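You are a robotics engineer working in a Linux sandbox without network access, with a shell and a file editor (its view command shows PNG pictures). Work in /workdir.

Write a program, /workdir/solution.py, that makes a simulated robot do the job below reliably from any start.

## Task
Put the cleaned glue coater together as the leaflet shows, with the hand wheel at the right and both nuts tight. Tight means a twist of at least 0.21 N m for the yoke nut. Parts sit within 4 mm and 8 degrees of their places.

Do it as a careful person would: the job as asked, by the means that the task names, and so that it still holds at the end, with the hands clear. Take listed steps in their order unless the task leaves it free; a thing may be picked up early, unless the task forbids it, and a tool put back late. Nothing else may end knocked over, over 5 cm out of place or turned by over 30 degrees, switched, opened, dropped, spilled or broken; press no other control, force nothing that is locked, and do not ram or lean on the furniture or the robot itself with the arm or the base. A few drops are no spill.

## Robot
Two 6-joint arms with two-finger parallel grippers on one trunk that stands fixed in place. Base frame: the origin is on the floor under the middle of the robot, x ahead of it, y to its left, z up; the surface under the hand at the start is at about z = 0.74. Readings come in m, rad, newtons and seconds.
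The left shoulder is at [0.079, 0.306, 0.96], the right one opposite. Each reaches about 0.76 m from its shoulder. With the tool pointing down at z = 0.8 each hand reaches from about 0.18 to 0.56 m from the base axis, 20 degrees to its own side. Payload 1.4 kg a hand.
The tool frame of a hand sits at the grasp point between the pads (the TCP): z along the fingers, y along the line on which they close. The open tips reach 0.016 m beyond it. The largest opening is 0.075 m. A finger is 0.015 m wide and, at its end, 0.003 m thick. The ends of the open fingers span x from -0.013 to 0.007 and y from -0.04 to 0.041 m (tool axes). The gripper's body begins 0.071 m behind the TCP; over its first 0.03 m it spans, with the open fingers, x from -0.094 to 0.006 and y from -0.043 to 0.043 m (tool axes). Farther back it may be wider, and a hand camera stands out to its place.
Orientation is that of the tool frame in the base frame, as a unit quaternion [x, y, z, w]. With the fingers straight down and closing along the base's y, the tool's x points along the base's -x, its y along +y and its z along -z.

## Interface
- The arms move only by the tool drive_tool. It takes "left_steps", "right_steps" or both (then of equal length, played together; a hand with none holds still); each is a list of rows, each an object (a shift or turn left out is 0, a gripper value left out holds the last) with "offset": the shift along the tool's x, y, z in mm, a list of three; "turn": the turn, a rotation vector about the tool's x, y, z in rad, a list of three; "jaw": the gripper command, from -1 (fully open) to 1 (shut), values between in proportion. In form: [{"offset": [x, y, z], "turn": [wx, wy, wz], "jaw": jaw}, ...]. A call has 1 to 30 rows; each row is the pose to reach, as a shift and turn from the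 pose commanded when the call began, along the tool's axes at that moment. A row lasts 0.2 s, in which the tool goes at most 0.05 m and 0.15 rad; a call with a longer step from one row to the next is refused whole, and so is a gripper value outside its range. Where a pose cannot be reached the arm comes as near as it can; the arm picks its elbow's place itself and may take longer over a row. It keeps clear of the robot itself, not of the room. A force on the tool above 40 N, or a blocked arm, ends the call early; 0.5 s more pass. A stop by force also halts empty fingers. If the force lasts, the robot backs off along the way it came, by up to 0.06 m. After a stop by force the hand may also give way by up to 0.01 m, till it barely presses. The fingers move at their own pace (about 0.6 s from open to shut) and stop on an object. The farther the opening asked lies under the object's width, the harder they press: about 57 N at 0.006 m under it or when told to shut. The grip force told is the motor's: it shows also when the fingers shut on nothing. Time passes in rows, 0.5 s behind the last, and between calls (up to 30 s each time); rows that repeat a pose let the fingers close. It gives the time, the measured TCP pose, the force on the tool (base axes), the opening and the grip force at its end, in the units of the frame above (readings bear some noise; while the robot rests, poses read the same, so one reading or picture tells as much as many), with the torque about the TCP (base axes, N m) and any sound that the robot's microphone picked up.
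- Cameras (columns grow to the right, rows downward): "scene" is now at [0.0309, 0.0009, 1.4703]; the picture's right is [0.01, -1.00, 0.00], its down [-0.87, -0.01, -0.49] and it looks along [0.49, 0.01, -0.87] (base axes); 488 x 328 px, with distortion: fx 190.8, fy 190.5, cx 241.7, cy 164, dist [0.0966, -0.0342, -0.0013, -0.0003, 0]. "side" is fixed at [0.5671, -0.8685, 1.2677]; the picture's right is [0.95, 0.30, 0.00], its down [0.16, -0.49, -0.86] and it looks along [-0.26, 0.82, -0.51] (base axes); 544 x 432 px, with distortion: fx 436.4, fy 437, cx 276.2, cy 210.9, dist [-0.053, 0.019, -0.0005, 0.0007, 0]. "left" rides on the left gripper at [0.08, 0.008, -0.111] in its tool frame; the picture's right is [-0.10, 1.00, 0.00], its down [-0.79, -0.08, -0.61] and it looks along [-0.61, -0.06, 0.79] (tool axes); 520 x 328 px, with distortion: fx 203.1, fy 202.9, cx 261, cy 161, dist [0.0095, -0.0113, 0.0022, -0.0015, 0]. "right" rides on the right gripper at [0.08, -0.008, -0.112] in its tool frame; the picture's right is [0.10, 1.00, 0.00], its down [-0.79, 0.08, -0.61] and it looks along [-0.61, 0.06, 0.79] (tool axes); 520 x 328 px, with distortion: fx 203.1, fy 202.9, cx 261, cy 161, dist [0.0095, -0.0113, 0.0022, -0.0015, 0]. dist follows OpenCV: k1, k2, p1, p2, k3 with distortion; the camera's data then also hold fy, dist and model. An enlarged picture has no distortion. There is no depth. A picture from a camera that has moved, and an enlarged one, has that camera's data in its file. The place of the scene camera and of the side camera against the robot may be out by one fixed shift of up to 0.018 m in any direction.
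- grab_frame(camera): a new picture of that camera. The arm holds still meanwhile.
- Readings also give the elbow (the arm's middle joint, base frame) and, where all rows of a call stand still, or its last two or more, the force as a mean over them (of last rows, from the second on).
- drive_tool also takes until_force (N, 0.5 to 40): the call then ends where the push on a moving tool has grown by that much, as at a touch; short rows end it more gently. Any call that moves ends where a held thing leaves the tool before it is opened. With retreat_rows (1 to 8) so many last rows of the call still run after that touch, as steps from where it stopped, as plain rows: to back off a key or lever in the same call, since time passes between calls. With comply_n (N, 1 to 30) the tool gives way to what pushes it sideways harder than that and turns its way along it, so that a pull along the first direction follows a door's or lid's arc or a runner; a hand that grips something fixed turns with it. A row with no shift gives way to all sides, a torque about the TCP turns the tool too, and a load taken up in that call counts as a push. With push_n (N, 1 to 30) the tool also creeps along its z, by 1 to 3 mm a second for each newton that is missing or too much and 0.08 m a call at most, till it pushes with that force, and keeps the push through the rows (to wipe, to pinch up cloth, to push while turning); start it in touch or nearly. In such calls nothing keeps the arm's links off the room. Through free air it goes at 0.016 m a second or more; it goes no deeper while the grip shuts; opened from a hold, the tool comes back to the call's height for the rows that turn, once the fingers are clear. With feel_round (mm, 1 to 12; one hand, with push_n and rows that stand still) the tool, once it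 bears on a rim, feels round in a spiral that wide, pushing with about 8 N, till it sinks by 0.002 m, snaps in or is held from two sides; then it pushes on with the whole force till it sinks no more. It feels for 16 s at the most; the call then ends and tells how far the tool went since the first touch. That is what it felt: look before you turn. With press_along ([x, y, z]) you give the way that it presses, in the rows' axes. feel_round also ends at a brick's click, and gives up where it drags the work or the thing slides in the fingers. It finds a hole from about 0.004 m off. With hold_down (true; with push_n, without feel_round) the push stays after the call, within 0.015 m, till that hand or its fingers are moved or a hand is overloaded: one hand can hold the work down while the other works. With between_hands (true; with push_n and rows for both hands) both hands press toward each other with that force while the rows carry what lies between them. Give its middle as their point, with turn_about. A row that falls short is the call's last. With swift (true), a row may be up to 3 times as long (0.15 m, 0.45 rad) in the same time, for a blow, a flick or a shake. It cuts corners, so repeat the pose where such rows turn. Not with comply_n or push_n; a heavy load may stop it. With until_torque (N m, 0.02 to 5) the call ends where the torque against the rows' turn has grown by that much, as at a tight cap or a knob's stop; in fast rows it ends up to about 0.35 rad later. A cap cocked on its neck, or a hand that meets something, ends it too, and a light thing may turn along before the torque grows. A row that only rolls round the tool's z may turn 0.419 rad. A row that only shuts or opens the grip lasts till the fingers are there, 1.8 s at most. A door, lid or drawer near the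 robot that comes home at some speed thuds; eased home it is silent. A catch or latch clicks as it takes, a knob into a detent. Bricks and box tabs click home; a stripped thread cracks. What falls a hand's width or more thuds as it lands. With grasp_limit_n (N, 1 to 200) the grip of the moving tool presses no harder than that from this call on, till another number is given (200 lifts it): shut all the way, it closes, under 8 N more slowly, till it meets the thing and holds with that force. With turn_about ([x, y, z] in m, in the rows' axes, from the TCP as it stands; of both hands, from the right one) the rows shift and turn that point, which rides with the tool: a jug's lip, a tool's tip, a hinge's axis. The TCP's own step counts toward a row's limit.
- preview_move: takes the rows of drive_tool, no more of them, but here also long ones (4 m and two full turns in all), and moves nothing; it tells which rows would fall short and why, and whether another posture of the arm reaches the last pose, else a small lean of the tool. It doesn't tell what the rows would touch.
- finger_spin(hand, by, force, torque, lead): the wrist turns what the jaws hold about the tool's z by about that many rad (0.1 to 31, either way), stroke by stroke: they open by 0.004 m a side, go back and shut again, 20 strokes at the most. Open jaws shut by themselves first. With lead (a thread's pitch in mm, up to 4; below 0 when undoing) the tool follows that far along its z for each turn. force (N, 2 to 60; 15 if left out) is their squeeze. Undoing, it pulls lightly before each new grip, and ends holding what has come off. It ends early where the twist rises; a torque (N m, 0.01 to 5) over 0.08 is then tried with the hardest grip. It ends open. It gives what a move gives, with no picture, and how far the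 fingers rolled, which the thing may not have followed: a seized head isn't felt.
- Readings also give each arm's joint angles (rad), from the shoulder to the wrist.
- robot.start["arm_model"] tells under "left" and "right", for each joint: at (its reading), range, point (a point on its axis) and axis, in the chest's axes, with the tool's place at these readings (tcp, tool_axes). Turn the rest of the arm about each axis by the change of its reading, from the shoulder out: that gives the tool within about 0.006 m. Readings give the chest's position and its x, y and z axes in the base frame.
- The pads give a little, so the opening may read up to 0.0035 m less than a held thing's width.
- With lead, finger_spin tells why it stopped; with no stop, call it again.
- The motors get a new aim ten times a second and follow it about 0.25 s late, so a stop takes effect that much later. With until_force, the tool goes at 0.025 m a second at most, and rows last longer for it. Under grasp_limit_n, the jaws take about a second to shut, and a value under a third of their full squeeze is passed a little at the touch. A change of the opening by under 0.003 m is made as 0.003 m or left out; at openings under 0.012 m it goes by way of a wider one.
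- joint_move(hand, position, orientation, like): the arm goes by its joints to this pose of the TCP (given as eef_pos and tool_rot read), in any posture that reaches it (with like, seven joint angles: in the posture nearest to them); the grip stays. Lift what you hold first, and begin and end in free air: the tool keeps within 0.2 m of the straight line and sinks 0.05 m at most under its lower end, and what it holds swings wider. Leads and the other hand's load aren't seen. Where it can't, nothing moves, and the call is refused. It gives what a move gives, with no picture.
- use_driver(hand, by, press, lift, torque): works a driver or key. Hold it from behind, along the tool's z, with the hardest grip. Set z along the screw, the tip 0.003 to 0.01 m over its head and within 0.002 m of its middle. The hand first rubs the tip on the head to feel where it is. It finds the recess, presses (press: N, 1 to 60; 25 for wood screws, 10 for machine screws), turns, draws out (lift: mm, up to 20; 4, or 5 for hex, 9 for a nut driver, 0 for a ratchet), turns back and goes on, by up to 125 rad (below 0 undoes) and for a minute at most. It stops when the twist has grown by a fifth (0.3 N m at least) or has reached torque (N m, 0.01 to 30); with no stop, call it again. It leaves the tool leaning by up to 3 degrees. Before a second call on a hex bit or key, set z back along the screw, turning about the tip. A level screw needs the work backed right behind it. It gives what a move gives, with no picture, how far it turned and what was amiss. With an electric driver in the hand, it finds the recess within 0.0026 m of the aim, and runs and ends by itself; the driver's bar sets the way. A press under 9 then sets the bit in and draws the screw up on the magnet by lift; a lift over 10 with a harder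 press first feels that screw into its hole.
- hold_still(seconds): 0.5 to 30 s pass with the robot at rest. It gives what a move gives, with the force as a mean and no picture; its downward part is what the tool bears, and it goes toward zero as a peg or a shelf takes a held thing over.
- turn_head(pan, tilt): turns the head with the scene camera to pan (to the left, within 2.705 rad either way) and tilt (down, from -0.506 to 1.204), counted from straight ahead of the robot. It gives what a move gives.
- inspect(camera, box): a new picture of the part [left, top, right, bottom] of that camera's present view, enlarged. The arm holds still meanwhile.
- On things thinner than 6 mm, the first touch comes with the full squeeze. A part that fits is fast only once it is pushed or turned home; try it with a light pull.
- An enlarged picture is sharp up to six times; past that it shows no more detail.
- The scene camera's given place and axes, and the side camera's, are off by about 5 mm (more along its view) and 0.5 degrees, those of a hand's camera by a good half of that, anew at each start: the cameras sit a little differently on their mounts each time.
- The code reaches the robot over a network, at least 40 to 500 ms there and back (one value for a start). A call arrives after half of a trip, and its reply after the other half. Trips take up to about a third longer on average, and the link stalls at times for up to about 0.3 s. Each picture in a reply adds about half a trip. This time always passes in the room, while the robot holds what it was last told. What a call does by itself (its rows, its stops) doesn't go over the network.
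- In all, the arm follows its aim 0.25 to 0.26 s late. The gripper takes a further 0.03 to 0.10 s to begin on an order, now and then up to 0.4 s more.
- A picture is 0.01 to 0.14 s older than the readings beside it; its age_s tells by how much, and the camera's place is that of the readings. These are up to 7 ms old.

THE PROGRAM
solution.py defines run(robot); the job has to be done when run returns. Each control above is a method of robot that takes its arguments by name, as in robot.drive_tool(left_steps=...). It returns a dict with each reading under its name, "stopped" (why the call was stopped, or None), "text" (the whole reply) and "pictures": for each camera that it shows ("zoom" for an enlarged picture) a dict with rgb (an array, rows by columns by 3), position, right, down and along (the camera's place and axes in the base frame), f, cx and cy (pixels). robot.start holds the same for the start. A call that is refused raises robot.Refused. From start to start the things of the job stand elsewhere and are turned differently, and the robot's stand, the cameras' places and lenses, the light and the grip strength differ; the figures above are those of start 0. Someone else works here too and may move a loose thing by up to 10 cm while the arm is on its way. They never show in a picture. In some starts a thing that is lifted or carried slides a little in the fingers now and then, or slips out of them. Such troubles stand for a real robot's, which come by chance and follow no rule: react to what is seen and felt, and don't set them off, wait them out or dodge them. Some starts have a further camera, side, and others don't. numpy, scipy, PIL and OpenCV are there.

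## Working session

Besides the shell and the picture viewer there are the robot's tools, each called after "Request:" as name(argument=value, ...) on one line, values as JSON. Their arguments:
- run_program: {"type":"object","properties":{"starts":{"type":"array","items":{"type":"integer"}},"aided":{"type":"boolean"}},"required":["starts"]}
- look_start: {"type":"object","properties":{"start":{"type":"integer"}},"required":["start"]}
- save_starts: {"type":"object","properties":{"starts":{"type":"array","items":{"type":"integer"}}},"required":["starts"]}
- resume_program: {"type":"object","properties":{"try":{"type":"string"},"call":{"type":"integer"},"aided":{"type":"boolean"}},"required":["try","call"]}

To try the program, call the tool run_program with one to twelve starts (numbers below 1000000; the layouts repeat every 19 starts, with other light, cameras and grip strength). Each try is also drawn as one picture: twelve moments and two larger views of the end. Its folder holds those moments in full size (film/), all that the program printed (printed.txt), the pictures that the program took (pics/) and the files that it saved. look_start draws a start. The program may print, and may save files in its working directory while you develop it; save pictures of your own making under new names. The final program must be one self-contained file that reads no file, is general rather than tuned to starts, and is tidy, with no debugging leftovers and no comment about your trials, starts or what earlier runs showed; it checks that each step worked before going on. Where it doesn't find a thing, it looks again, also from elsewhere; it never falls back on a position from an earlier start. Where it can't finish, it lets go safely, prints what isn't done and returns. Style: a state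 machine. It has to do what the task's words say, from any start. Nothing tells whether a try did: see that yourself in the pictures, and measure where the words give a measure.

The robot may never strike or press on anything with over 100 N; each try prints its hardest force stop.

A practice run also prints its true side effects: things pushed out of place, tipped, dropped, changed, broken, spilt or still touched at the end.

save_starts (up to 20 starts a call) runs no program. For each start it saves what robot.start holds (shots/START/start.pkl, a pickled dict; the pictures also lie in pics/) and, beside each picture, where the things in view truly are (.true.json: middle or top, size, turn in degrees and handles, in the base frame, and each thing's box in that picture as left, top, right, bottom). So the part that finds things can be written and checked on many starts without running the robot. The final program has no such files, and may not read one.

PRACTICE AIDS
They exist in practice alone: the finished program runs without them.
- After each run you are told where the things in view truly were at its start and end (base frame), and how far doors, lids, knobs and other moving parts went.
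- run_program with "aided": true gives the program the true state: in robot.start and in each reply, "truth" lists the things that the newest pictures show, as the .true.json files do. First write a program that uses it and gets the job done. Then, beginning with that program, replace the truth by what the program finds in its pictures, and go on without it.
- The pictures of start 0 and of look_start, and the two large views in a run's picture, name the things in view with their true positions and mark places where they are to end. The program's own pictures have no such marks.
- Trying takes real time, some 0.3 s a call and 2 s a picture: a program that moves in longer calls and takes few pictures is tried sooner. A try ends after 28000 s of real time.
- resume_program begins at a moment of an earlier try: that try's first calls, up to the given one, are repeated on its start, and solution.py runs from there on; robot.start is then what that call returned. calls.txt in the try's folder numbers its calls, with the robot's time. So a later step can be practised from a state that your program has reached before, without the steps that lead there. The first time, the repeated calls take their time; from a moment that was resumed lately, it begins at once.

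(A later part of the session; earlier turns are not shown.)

```bash
cd /workdir; sed -n 18,82p src/e_plan.py; cat src/i_fit.py
```

```text
    """Worth of so much room to other things and to the ground."""
    worth = -np.maximum(9 * MM - apart, 0) / (6 * MM) - np.maximum(4.5 * MM - above, 0) / (4 * MM)
    worth -= np.maximum(2 * MM - apart, 0) / (1 * MM)
    return np.where((apart > 0.6 * MM) & (above > 2.4 * MM), worth, -np.inf)


def outlook(tools):
    """Worth of the hand camera's view, which should come from above."""
    down = tools[:, 2, :3] @ unit((0.08, 0, -0.111))
    return -1.8 * np.maximum(0.72 - down, 0)


class Station:
    """A pose of a part, and what each grip of each arm is worth there.

    scores (arm, look-alike pose, grip) start from the reach alone and fall as
    they are checked against the things around.
    """

    def __init__(self, bench, linkages, kind, T, cloud, grips=None):
        self.bench, self.linkages, self.kind, self.T, self.cloud = bench, linkages, kind, T, cloud
        self.grips = grips or kind.grips
        self.lift = LIFT
        if kind is not FRAME and bench.in_frame(T):
            self.lift = max(bench.frame.place[2] + (STUD_TOP + 12) * MM - kind.lowest(T), LIFT)
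        self.poses = T @ kind.alike
        self.scores = np.full((len(linkages), len(kind.alike), len(self.grips.G)), -np.inf, np.float32)
        self.checked = np.zeros(self.scores.shape, bool)
        alike, grip = np.nonzero(self._off_the_ground())
        tools = self.poses[alike] @ self.grips.G[grip]
        for arm, linkage in enumerate(linkages):
            slack, live = np.full(len(tools), np.inf), np.arange(len(tools))
            for move in self.moves():
                slack[live] = np.minimum(slack[live], linkage.slack(linkage.joints(move(tools[live]))))
                live = live[slack[live] > 0]
            self.scores[arm, alike, grip] = ease(slack) + outlook(tools)

    def moves(self):
        return (lambda T: T, lambda T: backed(T, STAND_OFF), lambda T: shifted(T, self.lift * EZ))

    def _off_the_ground(self):
        up = np.einsum("sj,njk->snk", self.poses[:, 2], self.grips.G)
        fingers = (up[..., :3] @ (FINGER_CORNERS * (1, 0, 1)).T
                   - np.abs(up[..., 1:2]) * (FINGER_CORNERS[:, 1] + self.grips.opening[:, None] / 2))
        lowest = up[..., 3] + np.minimum(fingers.min(2), (up[..., :3] @ PALM_CORNERS.T).min(2))
        return lowest > self.bench.ground(self.T[None, :3, 3], -40 * MM)[0] + 2 * MM

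    def best(self):
        return self.scores.max(1)

    def tool(self, arm, grip):
        alike = self.scores[arm, :, grip].argmax()
        return self.poses[alike] @ self.grips.G[grip]

    def check(self, arm, grips):
        """Checks each grip's best look-alike pose; tells whether the first was checked before."""
        alike = self.scores[arm][:, grips].argmax(0)
        fresh = ~self.checked[arm, alike, grips] & np.isfinite(self.scores[arm, alike, grips])
        alike, chosen = alike[fresh], grips[fresh]
        if len(chosen):
            self.scores[arm, alike, chosen] += self.room(arm, self.poses[alike] @ self.grips.G[chosen], chosen)
            self.checked[arm, alike, chosen] = True
        return not fresh[0]

    def _along(self, arm, ways, gaps):


# ---------------------------------------------------------------- fitting a part

class Fitting:
    """A held part on its way into a seat.  Heights count from the seat; axes are the frame's."""

    SHIFTS = [0.7 * MM * np.sqrt(k) * rot(2.4 * k * EZ)[0, :2] for k in range(14)]
    SPIRAL = 7 * np.pi * np.sqrt(np.arange(1, 79) / 78)
    WEIGHT = 1.8

    def __init__(self, arm, bench, leg):
        self.arm, self.bench, self.seat = arm, bench, leg.goal.seat
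        self.drop = leg.goal.drop_for(leg.leave)
        self.at = self.seat.home(inv(bench.frame.T) @ leg.leave @ arm.grip)
        if self.seat.kind is SLEEVE:
            pins = [apply(inv(bench.frame.T), t.place) for t in bench.things if t.kind is UPPER]
            self.at[:2, 3] = min(pins, key=lambda pin: norm(pin - self.at[:3, 3]))[:2]
        self.foot = np.r_[self.at[:2, 3], self.seat.kind.lowest(self.at)]
        self.deep = min(0.55 * self.seat.mouth, 4 * MM)

    def over(self, height, shift=(0, 0), lean=(0, 0), spin=0):
        """The tool pose that holds the part so high, shifted, leaning and turned."""
        leaning = about(self.foot, rot(np.r_[lean, spin])) @ self.at
        return self.bench.frame.T @ shifted(leaning, np.r_[shift, height]) @ inv(self.arm.grip)

    def push(self, x, y, z):
        return self.bench.frame.T[:3, :3] @ (x, y, z)

    @property
    def offset(self):
        """Where the part's foot is, from its place in the seat."""
        return apply(inv(self.bench.frame.T) @ self.arm.load @ inv(self.at), self.foot) - self.foot

    def look(self, spread):
        """Measures the part in the fingers, and the frame."""
        arm, bench = self.arm, self.bench
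        views = [arm.look(extent(self.seat.kind.shape, arm.load), 10 * MM)]
        measure_grip(arm, bench, views[0], 1 * MM)
        if not sight_frame(arm, bench, views, spread):
            raise Trouble("the frame does not show where it was")

    def approaches(self):
        """The shifts and leans in which the gripper has room at the mouth, the larger leans first."""
        arm, seat = self.arm, self.seat
        cloud, ways = self.bench.cloud([arm.held]), []
        for size, corner in itertools.product((1, 0.6, 0.25), np.array([(1, 1), (-1, -1), (1, -1), (-1, 1)])):
            aside, lean = seat.aside * corner, seat.lean * corner[::-1] * size
            tools = np.array([self.over(seat.mouth + h * MM, aside * s, lean) for h, s in ((6, 1), (0, 1), (-3, 0))])
            apart = self.bench.clearance(arm.linkage, tools, arm.gap, cloud)[0].min()
            slack = arm.linkage.slack(arm.linkage.joints(tools)).min()
            if apart > 1.5 * MM and slack > 0.02 and not any(np.allclose(aside, w[0]) for w in ways):
                ways.append((aside, lean))
        return ways or [(seat.aside * s, (0, 0)) for s in SIDES]

    @property
    def depth(self):
        """How far the part has gone into its guides."""
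        return self.seat.mouth - self.offset[2]

    def stir(self, shift):
        """Rests the part lightly on its guides and slides it round in a widening spiral till it sinks."""
        arm, low, rub = self.arm, self.seat.mouth - 1 * MM, self.seat.rub
        hover = self.over(low + 4.5 * MM, shift)
        arm.move(hover, pace=2 * MM)
        arm.settle(hover, 1 * MM)
        a = self.offset
        arm.press((self.over(low, shift), NO_PUSH), (self.over(low, shift), -self.WEIGHT * EZ), pace=1 * MM)
        note("  stir", np.array(shift) / MM, *[(v - self.seat.mouth * EZ) / MM for v in (a, self.offset)])
        for angles in np.split(self.SPIRAL, 6):
            if self.depth > self.deep:
                break
            stages = []
            for angle in angles:
                out, along = rot(EZ * angle)[:2, :2].T
                spot = shift + out * angle * 0.23 * MM
                stages.append((self.over(low, spot, spin=1.2 * DEG * np.sin(2.4 * angle)),
                               self.WEIGHT * self.push(*rub * along, -1)))
            arm.press(*stages)
            note("    at", spot / MM, (self.offset - self.seat.mouth * EZ) / MM, (spot - self.offset[:2]) @ along / MM)

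    def catch(self, aside, lean):
        """Sets the part on its guides, slides it till an edge catches, and rights it."""
        arm, mouth = self.arm, self.seat.mouth
        x, y = -np.sign(aside) * self.seat.shove
        hover = self.over(mouth + 6 * MM, aside, lean)
        arm.move(self.over(mouth + 9 * MM), hover, pace=4 * MM)
        arm.settle(hover)
        arm.press((self.over(mouth - 3 * MM, aside, lean), NO_PUSH), pace=2 * MM)
        arm.press((self.over(mouth - 3 * MM, -aside / 3, lean), self.push(x, y, -1)), pace=1 * MM)
        arm.press((self.over(mouth - 4 * MM, -aside / 3), self.push(x / 2, y / 2, -2)),
                  (self.over(max(mouth - 14 * MM, self.drop - 3 * MM)), NO_PUSH))
        note("  catch", aside / MM, np.array(lean) / DEG, (self.offset - mouth * EZ) / MM)

    def descend(self):
        """Takes the part past the studs to just above its guides."""
        arm, seat = self.arm, self.seat
        for shift in self.SHIFTS[:1] + self.SHIFTS[5:10]:
            arm.settle(self.over(seat.clear, shift))
            arm.press((self.over(seat.mouth + 9 * MM, shift), NO_PUSH), pace=4 * MM)
            note("  descend", (self.offset - seat.mouth * EZ) / MM)
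            if self.offset[2] < seat.mouth + 15 * MM:
                return
            arm.press((self.over(seat.clear, self.offset[:2]), NO_PUSH))
            self.look(1.5 * MM)
        raise Trouble(f"the {seat.kind.name} does not get past the studs")

    def enter(self):
        """Brings the part from above into its guides."""
        arm, seat = self.arm, self.seat
        arm.travel(self.bench, self.over(seat.clear))
        self.look(2.5 * MM)
        self.descend()
        for attempt, shift in enumerate(self.SHIFTS):
            self.look(1 * MM)
            catches, stirs = divmod(attempt, seat.stirs + 1)
            if stirs < seat.stirs:
                self.stir(shift)
            else:
                ways = self.approaches()
                self.catch(*ways[(seat.tries + catches) % len(ways)])
            if self.depth > self.deep - 1.5 * MM:
                arm.relax()
                self.look(1.5 * MM)
                note("  depth", (self.offset - seat.mouth * EZ) / MM, mm(step_between(self.bench.frame.T @ self.at, arm.load))[3:])
                if self.depth > self.deep and norm(self.offset[:2]) < 4.5 * MM:
                    return
            arm.press((self.over(seat.mouth + 7 * MM, self.offset[:2]), NO_PUSH))
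        raise Trouble(f"the {seat.kind.name} does not go in")

    def lower(self):
        """Takes the part down its guides to where it is let go."""
        arm, seat = self.arm, self.seat
        for force in (1, 2):
            if self.offset[2] > self.drop + 1.7 * force * MM:
                out = self.push(seat.outward * force, 0, 0)
                arm.press((self.over(min(self.offset[2], self.drop + 9 * MM)), out),
                          (self.over(self.drop - 1 * MM), out - 1.5 * force * EZ * (self.drop == 0)), pace=3 * MM)
                note("  down", self.drop / MM, self.offset / MM)
                arm.relax()


class Screwing:
    """A nut on its stud, and the strokes in which an arm turns it."""

    PITCH = 1.25 * MM
    TIGHT = 0.45

    def __init__(self, arm, bench, seat, tools):
        self.arm, self.bench, self.nut, self.tools = arm, bench, seat.thing, tools
        self.home = bench.frame.T @ seat.at
        self.height = self.nut.place[2] - self.home[2, 3]
        self.advance = self.PITCH * (len(tools) - 1) * STROKE_STEP / (2 * np.pi)
        self.running = [0.12]

    def path(self, above=0.0):
        return self.arm.linkage.joints(shifted(self.tools, (max(self.height, 0) + above) * EZ))

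    def look(self):
        """Measures how high the nut stands."""
        arm, bench, nut = self.arm, self.bench, self.nut
        nut.T = shifted(self.home, self.height * EZ)
        views = [arm.look(extent(NUT.shape, nut.T), 10 * MM)]
        if sight_frame(arm, bench, views, 2 * MM):
            known = prior((0.6 * MM, 0.6 * MM, 2 * MM), 1 * DEG)
            found = fit(views[:1], [(NUT.shape, ALONE)], nut.T, known, 5 * MM, screens_near(bench, nut))
            note("nut", found.share, (found.T[2, 3] - self.home[2, 3]) / MM)
            if found.share > 0.3:
                self.height = found.T[2, 3] - self.home[2, 3]

    def turn(self, path, first, last):
        """Turns the gripped nut along a part of the stroke; gives the torque beyond that of free running."""
        self.arm.follow(path[first + 1:last + 1], np.tile(-EZ, (last - first, 1)))
        return -self.arm.twist(self.nut.place, np.sign(path[last] - path[last - 1])) - np.median(self.running)

    def stroke(self):
        """Grips the nut and turns it, near its seat in small steps; tells whether it is tight."""
        arm, path = self.arm, self.path()
        arm.set_jaws(0.0)
        if not 25 * MM < arm.gap < 31 * MM:
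            raise Trouble("the nut is not between the fingers")
        at, torque, free = 0, 0.0, int((self.height - 0.9 * MM) / self.advance * (len(path) - 1))
        while at < len(path) - 1 and torque < self.TIGHT:
            until = min(at + 1 if torque > 0.15 else max(free, at + 2), len(path) - 1)
            at, torque = until, self.turn(path, at, until)
            note("  turn", at, torque, self.height / MM, mm(step_between(arm.linkage.tool(path[at]), arm.tool)))
        if free >= at and torque < 0.2:
            self.running.append(torque + np.median(self.running))
        arm.set_jaws(STROKE_OPENING)
        self.height -= self.advance * at / (len(path) - 1)
        return at, torque >= self.TIGHT

    def tighten(self):
        """Runs the nut down till it holds against a fresh stroke from the start."""
        arm, at = self.arm, len(self.tools) // 2
        arm.opening = STROKE_OPENING
        arm.travel(self.bench, backed(shifted(self.tools[at], self.height * EZ), 40 * MM))
        self.look()
        arm.move(shifted(self.tools[at], self.height * EZ))
        turned = 0.0
        for count in itertools.count(1):
            arm.follow(np.vstack([self.path(3 * MM)[at::-1], self.path()[[0, 0]]]))
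            at, tight = self.stroke()
            turned += self.advance
            if tight or count % 3 == 0 or self.height < 2.5 * MM:
                self.look()
            tight &= at <= 4 and self.height < 1.7 * MM
            if tight or turned > 20 * MM:
                break
        arm.move(backed(arm.tool, STAND_OFF))
        self.nut.T = shifted(self.home, max(self.height, 0) * EZ)
        if not tight:
            raise Trouble("a nut does not get tight")
```

```bash
cd /workdir; grep -n "TROUBLE" runs/032_start40/notes.txt | head -5; grep -n "TROUBLE" runs/032_start51/notes.txt | head -12;  cat notes.sh; tail -42 runs/032_start54/notes.txt | head -36 | cut -c1-170
```

```text
233:316 TROUBLE the right arm finds no free way
344:494 TROUBLE the upper bearing is not where it was
573:874 TROUBLE the right arm finds no free way
576:877 TROUBLE the right arm finds no free way
579:880 TROUBLE the right arm finds no free way
186:214 TROUBLE the right arm cannot reach where it should go
216:253 TROUBLE the right arm cannot reach where it should go
246:289 TROUBLE the right arm cannot reach where it should go
276:324 TROUBLE the right arm cannot reach where it should go
389:499 TROUBLE no middle bearing is in sight
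407:534 TROUBLE no middle bearing is in sight
425:568 TROUBLE no middle bearing is in sight
443:602 TROUBLE no middle bearing is in sight
461:636 TROUBLE no middle bearing is in sight
#!/bin/bash
# notes.sh RUN FROM TO [pattern]
awk -v a=${2:-0} -v b=${3:-99999} '($1+0>=a && $1+0<=b) || $1+0==0' runs/$1/notes.txt | grep -v "calibrate\|stops so far\|STATE\|  pull\|settled\|  gap" | grep -E "${4:-.}" | sed 's/  */ /g; s/\[ /[/g' | cut -c1-170
109 set down [ 1.2 -0.3  2.3  0.1 -0.4 -0.1]
112 STATE CHOOSE
112 TROUBLE no way is found to bring the trough to its place
112 STATE RECOVER
114 STATE CHOOSE
114 STATE SEARCH
130 follow frame 0.73 [-0.8  0.  -0.5 -0.   0.1 -0.1]
130 STATE CHOOSE
130 TROUBLE no way is found to bring the trough to its place
130 STATE RECOVER
130 STATE CHOOSE
130 STATE SEARCH
145 follow frame 0.73 [-0.8 -0.  -0.5 -0.   0.1 -0.1]
145 STATE CHOOSE
145 TROUBLE no way is found to bring the trough to its place
145 STATE RECOVER
145 STATE CHOOSE
145 STATE SEARCH
160 follow frame 0.73 [-0.8 -0.  -0.4 -0.   0.1 -0.1]
160 STATE CHOOSE
160 TROUBLE no way is found to bring the trough to its place
160 STATE RECOVER
160 STATE CHOOSE
160 STATE SEARCH
175 follow frame 0.73 [-0.8 -0.  -0.5 -0.   0.1 -0.1]
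175 STATE CHOOSE
175 TROUBLE no way is found to bring the trough to its place
175 STATE RECOVER
175 STATE CHOOSE
175 STATE SEARCH
190 follow frame 0.73 [-0.8 -0.  -0.5 -0.   0.1 -0.1]
190 STATE CHOOSE
190 TROUBLE no way is found to bring the trough to its place
190 STATE RECOVER
190 STATE CHOOSE
190 STATE SEARCH
```

```bash
cd /workdir; ./notes.sh 032_start54 0 112 | grep -v "frame 0\." | tail -30; echo ------; ./notes.sh 032_start51 190 335 | grep -v "frame 0\.\|grip 0"; echo -----; ./notes.sh 032_start40 300 320;  ./notes.sh 032_start40 855 882
```

```text
21 candidate middle bearing 0.15 0.29 0.15 0.28 [0.538 -0.161 0.77 ]
21 candidate middle bearing 0.73 0.63 0.33 0.13 [0.445 -0.3 0.77 ]
21 candidate middle bearing 0.38 0.4 0.13 0.0 [0.491 -0.159 0.77 ]
21 candidate middle bearing 0.34 0.2 0.32 0.05 [0.623 -0.216 0.759]
21 candidate nut 0.56 0.53 0.4 0.33 [0.451 -0.468 0.751]
21 candidate nut 0.5 0.49 0.38 0.36 [0.433 -0.301 0.763]
21 candidate nut 0.63 0.49 0.45 0.16 [0.382 -0.372 0.759]
21 candidate nut 0.43 0.36 0.47 0.34 [0.496 -0.158 0.763]
21 candidate lower bearing 0.77 0.68 0.4 0.23 [0.509 -0.165 0.757]
21 candidate lower bearing 0.67 0.55 0.39 0.15 [0.565 -0.166 0.757]
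21 candidate lower bearing 0.18 0.48 0.08 0.37 [0.39 -0.386 0.765]
21 candidate lower bearing 0.16 0.48 0.06 0.36 [0.39 -0.342 0.765]
21 candidate lower bearing 0.18 0.49 0.07 0.36 [0.39 -0.4 0.765]
21 found nut 0.84 [0.627 -0.219 0.757]
21 found middle bearing 0.82 [0.442 -0.467 0.756]
21 found lower bearing 0.78 [0.509 -0.165 0.757]
21 found middle bearing 0.73 [0.445 -0.3 0.77 ]
21 candidate lower bearing 0.19 0.48 0.1 0.44 [0.389 -0.298 0.765]
21 candidate lower bearing 0.16 0.48 0.07 0.36 [0.39 -0.344 0.765]
21 candidate lower bearing 0.19 0.48 0.1 0.43 [0.389 -0.282 0.765]
21 candidate lower bearing 0.15 0.48 0.06 0.36 [0.389 -0.256 0.765]
21 found lower bearing 0.67 [0.565 -0.166 0.757]
68 PULL [0.571 0.008 0.74 ] [0.501 0.018 0.74 ] ('left', np.float64(0.049), array([-0. , -0.061, 0.034]))
91 TRUE [0.515 0.01 0.74 ] -146.0 0 believed [0.514 0.019 0.741] -145.03
96 recognise trough 0.7 1952.68 [0.5 0.4 0.9 0.3 -1.6 0.3]
99 take steel roller 0.69 [0.7 -0.1 1.6 0.2 -0.2 0.1]
105 grip 0.72 709.79 [-1.2 -0.1 -0.1 0. -0. -0.3]
108 grip 0.75 705.72 [0.1 -0.2 0.6 0. -0.8 0.1]
109 set down [1.2 -0.3 2.3 0.1 -0.4 -0.1]
112 TROUBLE no way is found to bring the trough to its place
------
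192 take lower bearing 0.83 [1.8 1.9 -0.3 0.6 -0.3 -0.5]
199 set down [-0.1 0. 0.6 0.2 0.4 0. ]
202 PLAN lower bearing 1 right 20.0 -4.41 40.0 39.98
205 take lower bearing 0.84 [-0.3 1.5 -0.3 0.1 -0.6 0.4]
214 TROUBLE the right arm cannot reach where it should go
222 set down [-1.2 -0.8 -0.9 -0.2 -0.3 -0.1]
239 candidate middle bearing 0.41 0.62 0.33 0.75 [0.408 -0.359 0.77 ]
239 candidate middle bearing 0.35 0.43 0.15 0.17 [0.396 -0.4 0.762]
239 candidate middle bearing 0.46 0.34 0.34 0.1 [0.791 -0.018 0.75 ]
239 candidate middle bearing -0.07 0.11 0.05 0.04 [0.656 0.044 0.756]
239 candidate middle bearing 0.41 0.62 0.33 0.75 [0.408 -0.359 0.77 ]
239 candidate middle bearing 0.35 0.43 0.16 0.21 [0.395 -0.39 0.762]
239 candidate middle bearing 0.29 0.34 0.12 0.0 [0.629 -0.112 0.754]
239 candidate middle bearing 0.39 0.23 0.37 0.07 [0.793 -0.006 0.756]
239 candidate middle bearing 0.42 0.63 0.33 0.75 [0.408 -0.359 0.77 ]
239 candidate middle bearing 0.31 0.36 0.12 0.0 [0.608 -0.113 0.755]
239 candidate middle bearing 0.3 0.35 0.12 0.0 [0.628 -0.111 0.755]
239 candidate middle bearing 0.29 0.35 0.11 0.0 [0.555 -0.116 0.754]
239 PLAN lower bearing 1 right 20.0 -5.11 40.0 39.98
242 take lower bearing 0.87 [3.4 -1.2 -0.1 -0. -0.4 -0. ]
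253 TROUBLE the right arm cannot reach where it should go
260 set down [1.2 0.8 -1.1 0.3 -0.4 -0.1]
277 candidate middle bearing 0.42 0.63 0.34 0.75 [0.408 -0.359 0.77 ]
277 candidate middle bearing 0.35 0.43 0.15 0.18 [0.396 -0.4 0.762]
277 candidate middle bearing 0.45 0.33 0.33 0.09 [0.791 -0.019 0.75 ]
277 candidate middle bearing -0.08 0.1 0.05 0.03 [0.656 0.044 0.756]
277 candidate middle bearing 0.42 0.63 0.34 0.75 [0.408 -0.359 0.77 ]
277 candidate middle bearing 0.29 0.34 0.12 0.0 [0.629 -0.112 0.754]
277 candidate middle bearing 0.34 0.41 0.16 0.21 [0.396 -0.391 0.762]
277 candidate middle bearing 0.3 0.34 0.12 0.0 [0.573 -0.115 0.754]
277 candidate middle bearing 0.41 0.62 0.33 0.76 [0.408 -0.359 0.77 ]
277 candidate middle bearing 0.3 0.35 0.12 0.0 [0.628 -0.111 0.755]
277 candidate middle bearing 0.52 0.31 0.44 0.01 [0.791 0.007 0.75 ]
277 candidate middle bearing 0.3 0.34 0.12 0.0 [0.582 -0.114 0.754]
277 PLAN lower bearing 1 right 20.0 -5.81 40.0 39.98
280 take lower bearing 0.84 [3.4 1.2 -0.2 -0.1 -0.6 0.2]
289 TROUBLE the right arm cannot reach where it should go
296 set down [0.9 -0.1 -1. 0.6 -0.7 -0.4]
313 candidate middle bearing 0.42 0.63 0.33 0.75 [0.408 -0.359 0.77 ]
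313 candidate middle bearing 0.35 0.43 0.15 0.17 [0.396 -0.4 0.762]
313 candidate middle bearing 0.45 0.33 0.33 0.1 [0.791 -0.018 0.75 ]
313 candidate middle bearing -0.08 0.1 0.05 0.04 [0.656 0.044 0.756]
313 candidate middle bearing 0.42 0.63 0.33 0.75 [0.408 -0.359 0.77 ]
313 candidate middle bearing 0.28 0.34 0.11 0.0 [0.632 -0.111 0.754]
313 candidate middle bearing 0.35 0.43 0.16 0.21 [0.396 -0.39 0.762]
313 candidate middle bearing 0.52 0.31 0.44 0.02 [0.791 0.006 0.75 ]
313 candidate middle bearing 0.42 0.63 0.33 0.76 [0.408 -0.359 0.77 ]
313 candidate middle bearing 0.31 0.35 0.12 0.0 [0.593 -0.114 0.755]
313 candidate middle bearing 0.3 0.35 0.12 0.0 [0.628 -0.111 0.755]
313 candidate middle bearing 0.29 0.35 0.11 0.0 [0.547 -0.116 0.754]
313 PLAN lower bearing 1 right 20.0 -6.51 40.0 39.98
316 take lower bearing 0.84 [3.4 0.1 -0.1 -0.1 -0.6 -0.2]
324 TROUBLE the right arm cannot reach where it should go
332 set down [-0.4 -1.9 -1.2 -0.2 -0.3 -0.2]
-----
300 stir [0. 0.] [1.365 -0.703 1.578] [1.077 -0.238 -2.628]
301 at [-1.862 0.892] [-0.243 -0.473 -4.517] -0.53
303 grip 0.78 1214.92 [-0.1 0. -0.1 0.1 -0.3 -0.3]
304 frame 0.67 [0.3 -0.3 -0.2 -0.2 -0.2 -0.1]
304 depth [-0.233 -0.003 -4.002] [-0.2 0.5 0.7]
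305 down 0.0 [2.366 -0.002 -1.376]
312 frame 0.61 [-1.1 2.5 0.1 0.1 0.1 0.1]
315 frame 0.59 [-3.2 -0.3 -3.9 -0.4 0.7 0. ]
315 CHECK middle bearing 0.7 1860.88 [1.1 -0.2 0.9 -0.1 -0.1 -0.1] 0.4
316 TRUE middle bearing [78. -1. 65.] 0.0 0
316 PLAN middle bearing 1 right 20.0 -4.47 15.03 75.24
316 TROUBLE the right arm finds no free way
857 frame 0.69 [-0.3 -0.4 -0.6 -0.3 0.4 -0.1]
857 nut 0.61 0.78
860 turn 2 0.95 0.78 [0.6 -0.6 0.5 -0.1 -0.2 5.9]
863 frame 0.66 [1.9 -1.2 0.3 -0. -0.1 -0.3]
863 nut 0.46 0.03
864 PLAN nut 1 right 29.4 -5.51 50.26 49.94
867 take nut 0.68 [-1.2 1.3 1.9 0.1 0.1 -2.5]
874 grip 0.52 844.46 [0.8 -0.4 0.6 0.4 1.6 -0.7]
874 TROUBLE the right arm finds no free way
877 grip 0.61 807.98 [0.9 -0. -2. -0.3 -1.6 0.3]
877 TROUBLE the right arm finds no free way
880 grip 0.59 783.42 [-0. -0. 0. -0.1 -0. 0. ]
880 TROUBLE the right arm finds no free way
```

```bash
cd /workdir; cat src/h_survey.py
```

```text
# ---------------------------------------------------------------- the head camera

WORK_AREA = Shape([box(200, 800, -620, 700, 740, 760)], spacing=500)


def panorama(robot, camera, points, zoom):
    """One picture of these points, put together from enlarged ones."""
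    pixels = camera.project(points)[0]
    low, high = (np.clip(p, 0, camera.size) for p in (pixels.min(0) - 4, pixels.max(0) + 4))
    tile = np.round(camera.size / zoom)
    counts = np.ceil((high - low) / (tile - 3)).astype(int)
    start = np.clip((low + high - counts * (tile - 3)) / 2, 0, None)
    views = []
    for k in itertools.product(*map(range, counts)):
        corner = np.minimum(start + np.array(k) * (tile - 3), camera.size - tile)
        reply = robot.inspect(camera="scene", box=[int(v) for v in np.r_[corner, corner + tile]])
        views.append(View(reply["pictures"]["zoom"]))
    f = camera.f * zoom
    low = np.min([-v.centre / v.f * f for v in views], 0)
    high = np.max([(v.size - v.centre) / v.f * f for v in views], 0)
    size = tuple((high - low).astype(int))
    total, weight = np.zeros((*size[::-1], 3), np.float32), np.zeros(size[::-1], np.float32)
    for view in views:
        warp = np.c_[np.eye(2) * f / view.f, -low - view.centre * f / view.f]
        inner = np.pad(np.ones(view.size[::-1] - 4, np.float32), 2)
        share = cv2.warpAffine(cv2.distanceTransform(inner.astype(np.uint8), cv2.DIST_C, 3), warp, size)
        total += cv2.warpAffine(view.rgb, warp, size, borderMode=cv2.BORDER_REPLICATE) * share[..., None]
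        weight += share
    rgb = (total / np.maximum(weight, 1e-6)[..., None]).astype(np.uint8)
    rgb = cv2.inpaint(rgb, (weight == 0).astype(np.uint8), 1, cv2.INPAINT_TELEA)
    return View({"rgb": rgb, "f": f, "cx": -low[0], "cy": -low[1]}, views[0].T)


def from_above(view):
    """The level of the mats in a view, as a far camera straight above would see it."""
    level, size = TABLE_Z + MAT_HEIGHT, np.array([720, 400])
    top = View({"rgb": np.zeros((*size[::-1], 3), np.uint8), "f": 5000, "cx": size[0] / 2, "cy": size[1] / 2},
               pose((0.52, 0.03, level + 10), np.c_[-EY, -EX, -EZ]))
    grid = np.stack(np.meshgrid(*map(np.arange, size)), -1)
    pixels = view.project(top.on_level(grid, level))[0].astype(np.float32)
    top.rgb = cv2.remap(cv2.GaussianBlur(view.rgb, (0, 0), 0.8), pixels, None, cv2.INTER_LINEAR,
                        borderMode=cv2.BORDER_REPLICATE)
    return top


def silhouette(view, shape, T):
    """Which pixels of a view a placed shape covers."""
    mask = np.zeros(view.size[::-1], np.uint8)
    for piece in shape.pieces:
        pixels, depth = view.project(apply(T, piece))
        if depth.min() > 0.01:
            cv2.fillConvexPoly(mask, cv2.convexHull(np.round(pixels).astype(np.int32)), 1)
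    return mask


def greenish(colours):
    return (colours[..., 1] < -0.3) & (colours[..., 2] > 0.9 * colours[..., 1])


def level(T, z=TABLE_Z):
    """The upright pose at a height that is nearest to a pose."""
    return pose(np.r_[T[:2, 3], z], rot(EZ * yaw_of(T)))


def spot_frame(view, bodies):
    """The best fit of the frame, with the parts in it, to one of the largest green things in the work area."""
    area = silhouette(view, WORK_AREA, ALONE) > 0
    colours = view.tones() - np.median(view.tones()[area], 0)
    count, _, stats, middles = cv2.connectedComponentsWithStats(
        cv2.morphologyEx((area & greenish(colours)).astype(np.uint8), cv2.MORPH_OPEN, disc(2)))
    known = prior(0.015, (0.01, 0.01, 0.1))
    for blob in np.argsort(-stats[1:, cv2.CC_STAT_AREA])[:3] + 1:
        middle = pose(view.on_level(middles[blob], TABLE_Z + 0.025) - 0.025 * EZ)
        guesses = [middle @ spin @ pose(0.018 * EY) for spin in turns(EZ, 60)]
        matches = slid(view, FRAME.shape, guesses, 0.06, (), 3 * MM)[0]
        found = max((fit([view], bodies, T, known, 9 * MM) for T, _ in matches[:6]), key=lambda f: f.score)
        note("spot frame", found.share, found.T[:3, 3], yaw_of(found.T) / DEG)
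        if found.share > 0.48:
            return found.T
    return None


def spot_mats(view, frame):
    """The poses of the mats on either side of the frame."""
    top, mats = from_above(view), []
    for side in SIDES:
        guesses = [pose((0.48, 0.05 + 0.3 * side, TABLE_Z), rot(EZ * a * DEG)) for a in np.arange(-24, 24.1, 1.5)]
        T = max((top.outlines(2).best(top, MAT, T, 0.2, most=220) for T in guesses), key=lambda s: s[0])[1]
        found = fit([view], [(MAT, ALONE)], level(T), prior((0.01, 0.01, 0.002), (0.004, 0.004, 0.03)), 10 * MM,
                    [(FRAME.shape, frame, 0)])
        note("mat", found.share, found.T[:3, 3], yaw_of(found.T) / DEG)
        if found.share > 0.15:
            mats.append(level(found.T))
    return mats


class Scan:
    """A view of the bench, its colours against those of the mats, and where it shows more than wood."""

    SURE = 0.85

    def __init__(self, view, bench, earlier=None):
        self.view, self.bench = view, bench
        self.scale = view.f / norm(view.eye - view.on_level(view.centre, TABLE_Z))
        blank = np.zeros(view.size[::-1], np.uint8)
        free = sum((silhouette(view, shape, T) for shape, T, _ in view.screens), blank) == 0
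        on_mat = np.minimum(sum((silhouette(view, MAT, T) for T in bench.mats), blank), 1)
        regions = [free & (self.grown(mask, 6 * MM) > 0) for mask in (on_mat, 1 - on_mat)]
        beside = regions[1] & (self.grown(on_mat, 20 * MM) > 0)
        tones = view.tones()
        woods = usual = [np.median(tones[m if m.sum() > 500 else free], 0) for m in (regions[0], beside)]
        for _ in range(4):
            apart = [np.where(region, self.contrast(tones - wood), 9) for region, wood in zip(regions, woods)]
            weights = [(a < 1.5).astype(np.float32) for a in apart]
            woods = [(self.spread(tones * w[..., None]) + 0.03 * wood) / (self.spread(w)[..., None] + 0.03)
                     for w, wood in zip(weights, usual)]
        self.colours, on_frame = tones - usual[0], silhouette(view, FRAME.shape, bench.frame.T)
        self.odd = np.clip(1.25 * (np.minimum(*apart) - 1), 0, 1) * free
        self.odd *= 1 - self.grown(on_frame, 3 * MM) * self.grown(greenish(self.colours).astype(np.uint8), 2 * MM)
        self.unknown = (free & (silhouette(view, WORK_AREA, ALONE) > 0)).astype(np.uint8)
        slopes = sum(cv2.Sobel(tones, cv2.CV_32F, *way) ** 2 for way in ((1, 0), (0, 1))).sum(2)
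        self.crisp = slopes / (slopes + 0.3)
        self.covered, self.tried = 1 - free.astype(np.uint8), []
        for thing in bench.things[1:]:
            self.explain(thing)
        self.on_frame = self.grown(on_frame, 2.5 * MM)
        bulk = (self.odd > 0.3) * (1 - (on_mat | self.on_frame | self.covered))
        bulk = cv2.morphologyEx(bulk, cv2.MORPH_CLOSE, disc(4))
        core = 1 - self.grown(1 - bulk, 42 * MM)
        self.bulk = self.grown(core, 42 * MM) | self.grown(core, 60 * MM) * bulk
        self.unknown *= 1 - self.grown(self.bulk, 3 * MM) * (1 - self.changed(earlier))
        for shape, T in bench.stands:
            self.unknown *= 1 - self.grown(silhouette(view, shape, T), 1.5 * MM)

    @staticmethod
    def contrast(d):
        return np.hypot(np.hypot(d[..., 1] / 0.065, d[..., 2] / 0.085), np.maximum(d[..., 0] / 0.3, -d[..., 0] / 0.6))

    def grown(self, mask, by):
        """A mask, widened by about so many m."""
        return (cv2.distanceTransform(1 - mask, cv2.DIST_L2, 5) <= by * self.scale).astype(np.uint8)

    def spread(self, picture, by=35 * MM):
        """A picture, blurred over about so many m."""
        small = cv2.resize(picture, None, fx=0.25, fy=0.25, interpolation=cv2.INTER_AREA)
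        return cv2.resize(cv2.GaussianBlur(small, (0, 0), by * self.scale / 4), picture.shape[1::-1])

    def changed(self, earlier):
        """Where the view differs from an earlier picture out of the same place."""
        if earlier is None:
            return 0
        apart = tones_of(self.view.rgb, 1.6) - tones_of(cv2.resize(earlier, tuple(self.view.size)), 1.6)
        apart = self.contrast(apart - np.median(apart[::8, ::8], (0, 1))) > 1
        return self.grown(cv2.morphologyEx(apart.astype(np.uint8), cv2.MORPH_OPEN, disc(2)), 3 * MM)

    def explain(self, thing):
        cover = silhouette(self.view, thing.kind.shape, thing.T)
        self.covered |= cover
        self.unknown *= 1 - self.grown(cover, 2.5 * MM)

    def table_edge(self):
        """The line (normal and offset) along which the wood ends toward the robot."""
        y, best = np.arange(-0.35, 0.45, 0.01), []
        near = np.mean([T[0, 3] for T in self.bench.mats or [self.bench.frame.T]]) + MAT.low[0]
        for angle, x in itertools.product(np.arange(-25, 25.1, 1) * DEG, near + np.arange(-0.13, 0.02, 0.004)):
            line = np.c_[x - y * np.tan(angle), y, np.full(len(y), TABLE_Z)]
            pixels = self.view.project(line + np.array([-24, -16, -8, 4, 12, 20])[:, None, None] * MM * EX)[0]
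            cols, rows = np.moveaxis(np.clip(pixels, 0, self.view.size - 1).astype(int), -1, 0)
            odd = self.odd[rows, cols].mean(1)
            best.append((odd[:3].sum() - odd[3:].sum(), np.cos(angle), np.sin(angle), -(x + 0.014) * np.cos(angle)))
        return np.array(max(best)[1:])

    def walls(self):
        """Points on upright walls that rise from the foot of every large thing that is no part."""
        rows, cols = np.nonzero(self.bulk[:-1, ::4] > (self.bulk | self.covered | self.on_frame)[1:, ::4])
        feet = self.view.on_level(np.c_[4 * cols, rows], TABLE_Z)
        feet = feet[(self.bench.inside(feet) > 0.2) & (feet[:, 0] < 0.9) & (np.abs(feet[:, 1]) < 0.9)]
        return (feet + np.arange(0, 0.3, 0.008)[:, None, None] * EZ).reshape(-1, 3)

    def candidates(self, kind, count):
        """The things of a kind that show best where nothing known stands, with their merit."""
        view, bench = self.view, self.bench
        colour, spread = np.reshape(kind.colour, (2, 3)).astype(np.float32)
        like = (0.2 + 0.8 * self.odd) / (1 + (((self.colours - colour) / spread) ** 2).sum(2) / 8) ** 2
        like *= 1 - 0.5 * self.on_frame
        size = np.sort(kind.shape.high - kind.shape.low)[1]
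        heat = self.spread(like * self.unknown, 0.3 * size) * self.spread(self.crisp * self.unknown, 0.4 * size) ** 0.7
        screens, found = [(t.kind.shape, t.T, 0.8 * MM) for t in bench.things], []
        while len(found) < count + 3 and sum(merit > self.SURE for merit, _ in found) < count and heat.max() > 0.01:
            row, col = np.unravel_index(heat.argmax(), heat.shape)
            cv2.circle(heat, (int(col), int(row)), int(0.6 * size * self.scale) + 1, 0, -1)
            place = view.on_level((col, row), TABLE_Z + MAT_HEIGHT + 0.5 * size)
            if bench.inside(place) < 0 or any(k is kind and norm(p - place) < 0.5 * size for k, p in self.tried):
                continue
            self.tried.append((kind, place))
            best = identify(view, bench, kind, place, max(0.8 * kind.shape.radius, 0.014),
                            [s for s in screens if norm(s[1][:3, 3] - place) < 0.25])
            cover = silhouette(view, kind.shape, best.T)
            if cover.any() and all(norm(t.place - best.T[:3, 3]) > 0.6 * size for _, t in found):
                around = self.grown(cover, 0.15 * size + 2 * MM)
                spill = (self.odd * self.unknown)[around > self.grown(cover, 2 * MM)].mean()
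                likeness = like[cover > 0].mean()
                missed = sum(t.kind is kind and norm(t.place - best.T[:3, 3]) < size for t in bench.misses)
                merit = best.share + min(0.5 * likeness, 1.8 * likeness - 0.26) - 0.5 * spill - 0.15 * missed
                found.append((merit, Thing(kind, best.T)))
                note("  candidate", kind.name, merit, best.share, likeness, spill, best.T[:3, 3])
                heat *= 1 - around
        return found

    def add_missing(self):
        """Puts on the bench every part that is missing from it and shows in this view."""
        bench = self.bench
        for kinds in (LARGE_PARTS, SMALL_PARTS):
            found = []
            for least in (self.SURE, 0.72, 0.55):
                found += [f for kind in kinds if bench.lacks(kind) for f in self.candidates(kind, bench.lacks(kind))]
                for merit, thing in sorted(found, key=lambda f: -f[0]):
                    if merit > least and bench.lacks(thing.kind):
                        if self.covered[silhouette(self.view, thing.kind.shape, thing.T) > 0].mean() < 0.45:
                            bench.things.append(thing)
                            self.explain(thing)
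                            note("found", thing.kind.name, merit, thing.place)


class Head:
    """The camera on the head; fix is the motion that makes up for the error of its stated place."""

    GAZES = ((0.03, 1.0), (0.25, 1.15), (-0.2, 0.85))

    def __init__(self, robot):
        self.robot, self.camera, self.fix = robot, None, np.eye(4)

    def look(self, points):
        view = panorama(self.robot, self.camera, points, 5)
        view.correct(self.fix)
        return view

    def survey(self):
        """All that the head sees of the bench."""
        for pan, tilt in self.GAZES:
            self.robot.turn_head(pan=pan, tilt=tilt)
            self.camera, self.fix = View(self.robot.grab_frame(camera="scene")["pictures"]["scene"]), np.eye(4)
            view = self.look(WORK_AREA.corners)
            T = spot_frame(view, [(FRAME.shape, ALONE)])
            if T is not None:
                self.fix = level(T) @ inv(T)
                view.correct(self.fix)
                return map_bench(view, level(T))
        raise Trouble("the frame is not found")


def map_bench(view, frame):
    bench = Bench(Thing(FRAME, frame))
    bench.mats = spot_mats(view, frame)
    scan = Scan(view, bench)
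    bench.front = scan.table_edge()
    scan.add_missing()
    bench.stands, bench.backdrop = [(STANDS[t.kind], t.T) for t in bench.things if t.kind in STANDS], view.rgb
    bench.fixtures = np.vstack([scan.walls()] + [apply(T, PEGS) for T in bench.mats if T[1, 3] < frame[1, 3]]
                               + [apply(T, shape.skin(4 * MM)) for shape, T in bench.stands])
    return bench


def follow_frame(view, bench):
    """Takes over where the frame shows in a view of the head; tells whether it has moved."""
    T, bodies = bench.frame.T, bench.assembly()
    found = fit([view], bodies, T, prior((0.01, 0.01, 0.001), (0.004, 0.004, 0.05)), 15 * MM)
    note("follow frame", found.share, mm(step_between(T, found.T)))
    seen = found.T if found.share > 0.48 else spot_frame(view, bodies)
    if seen is None or norm((seen - T)[:2, 3]) < 6 * MM and angle_between(level(seen), T) < 2 * DEG:
        return False
    bench.move_frame(level(seen))
    return True


def review(view, bench):
    """Forgets the loose parts that do not show where they were, and looks for all that are missing."""
    for thing in bench.loose():
        shape = thing.kind.shape
        screens = [(t.kind.shape, t.T, 0.8 * MM) for t in bench.things if t is not thing]
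        found = fit([view], [(shape, ALONE)], thing.T, prior(2 * MM, 2 * DEG), 5 * MM, screens)
        if found.share < 0.42 and found.expected > 0.3 * Edges(view, shape, thing.T).weight.sum():
            note("forget", thing.kind.name, found.share, thing.place)
            bench.things.remove(thing)
    Scan(view, bench, bench.backdrop).add_missing()
```

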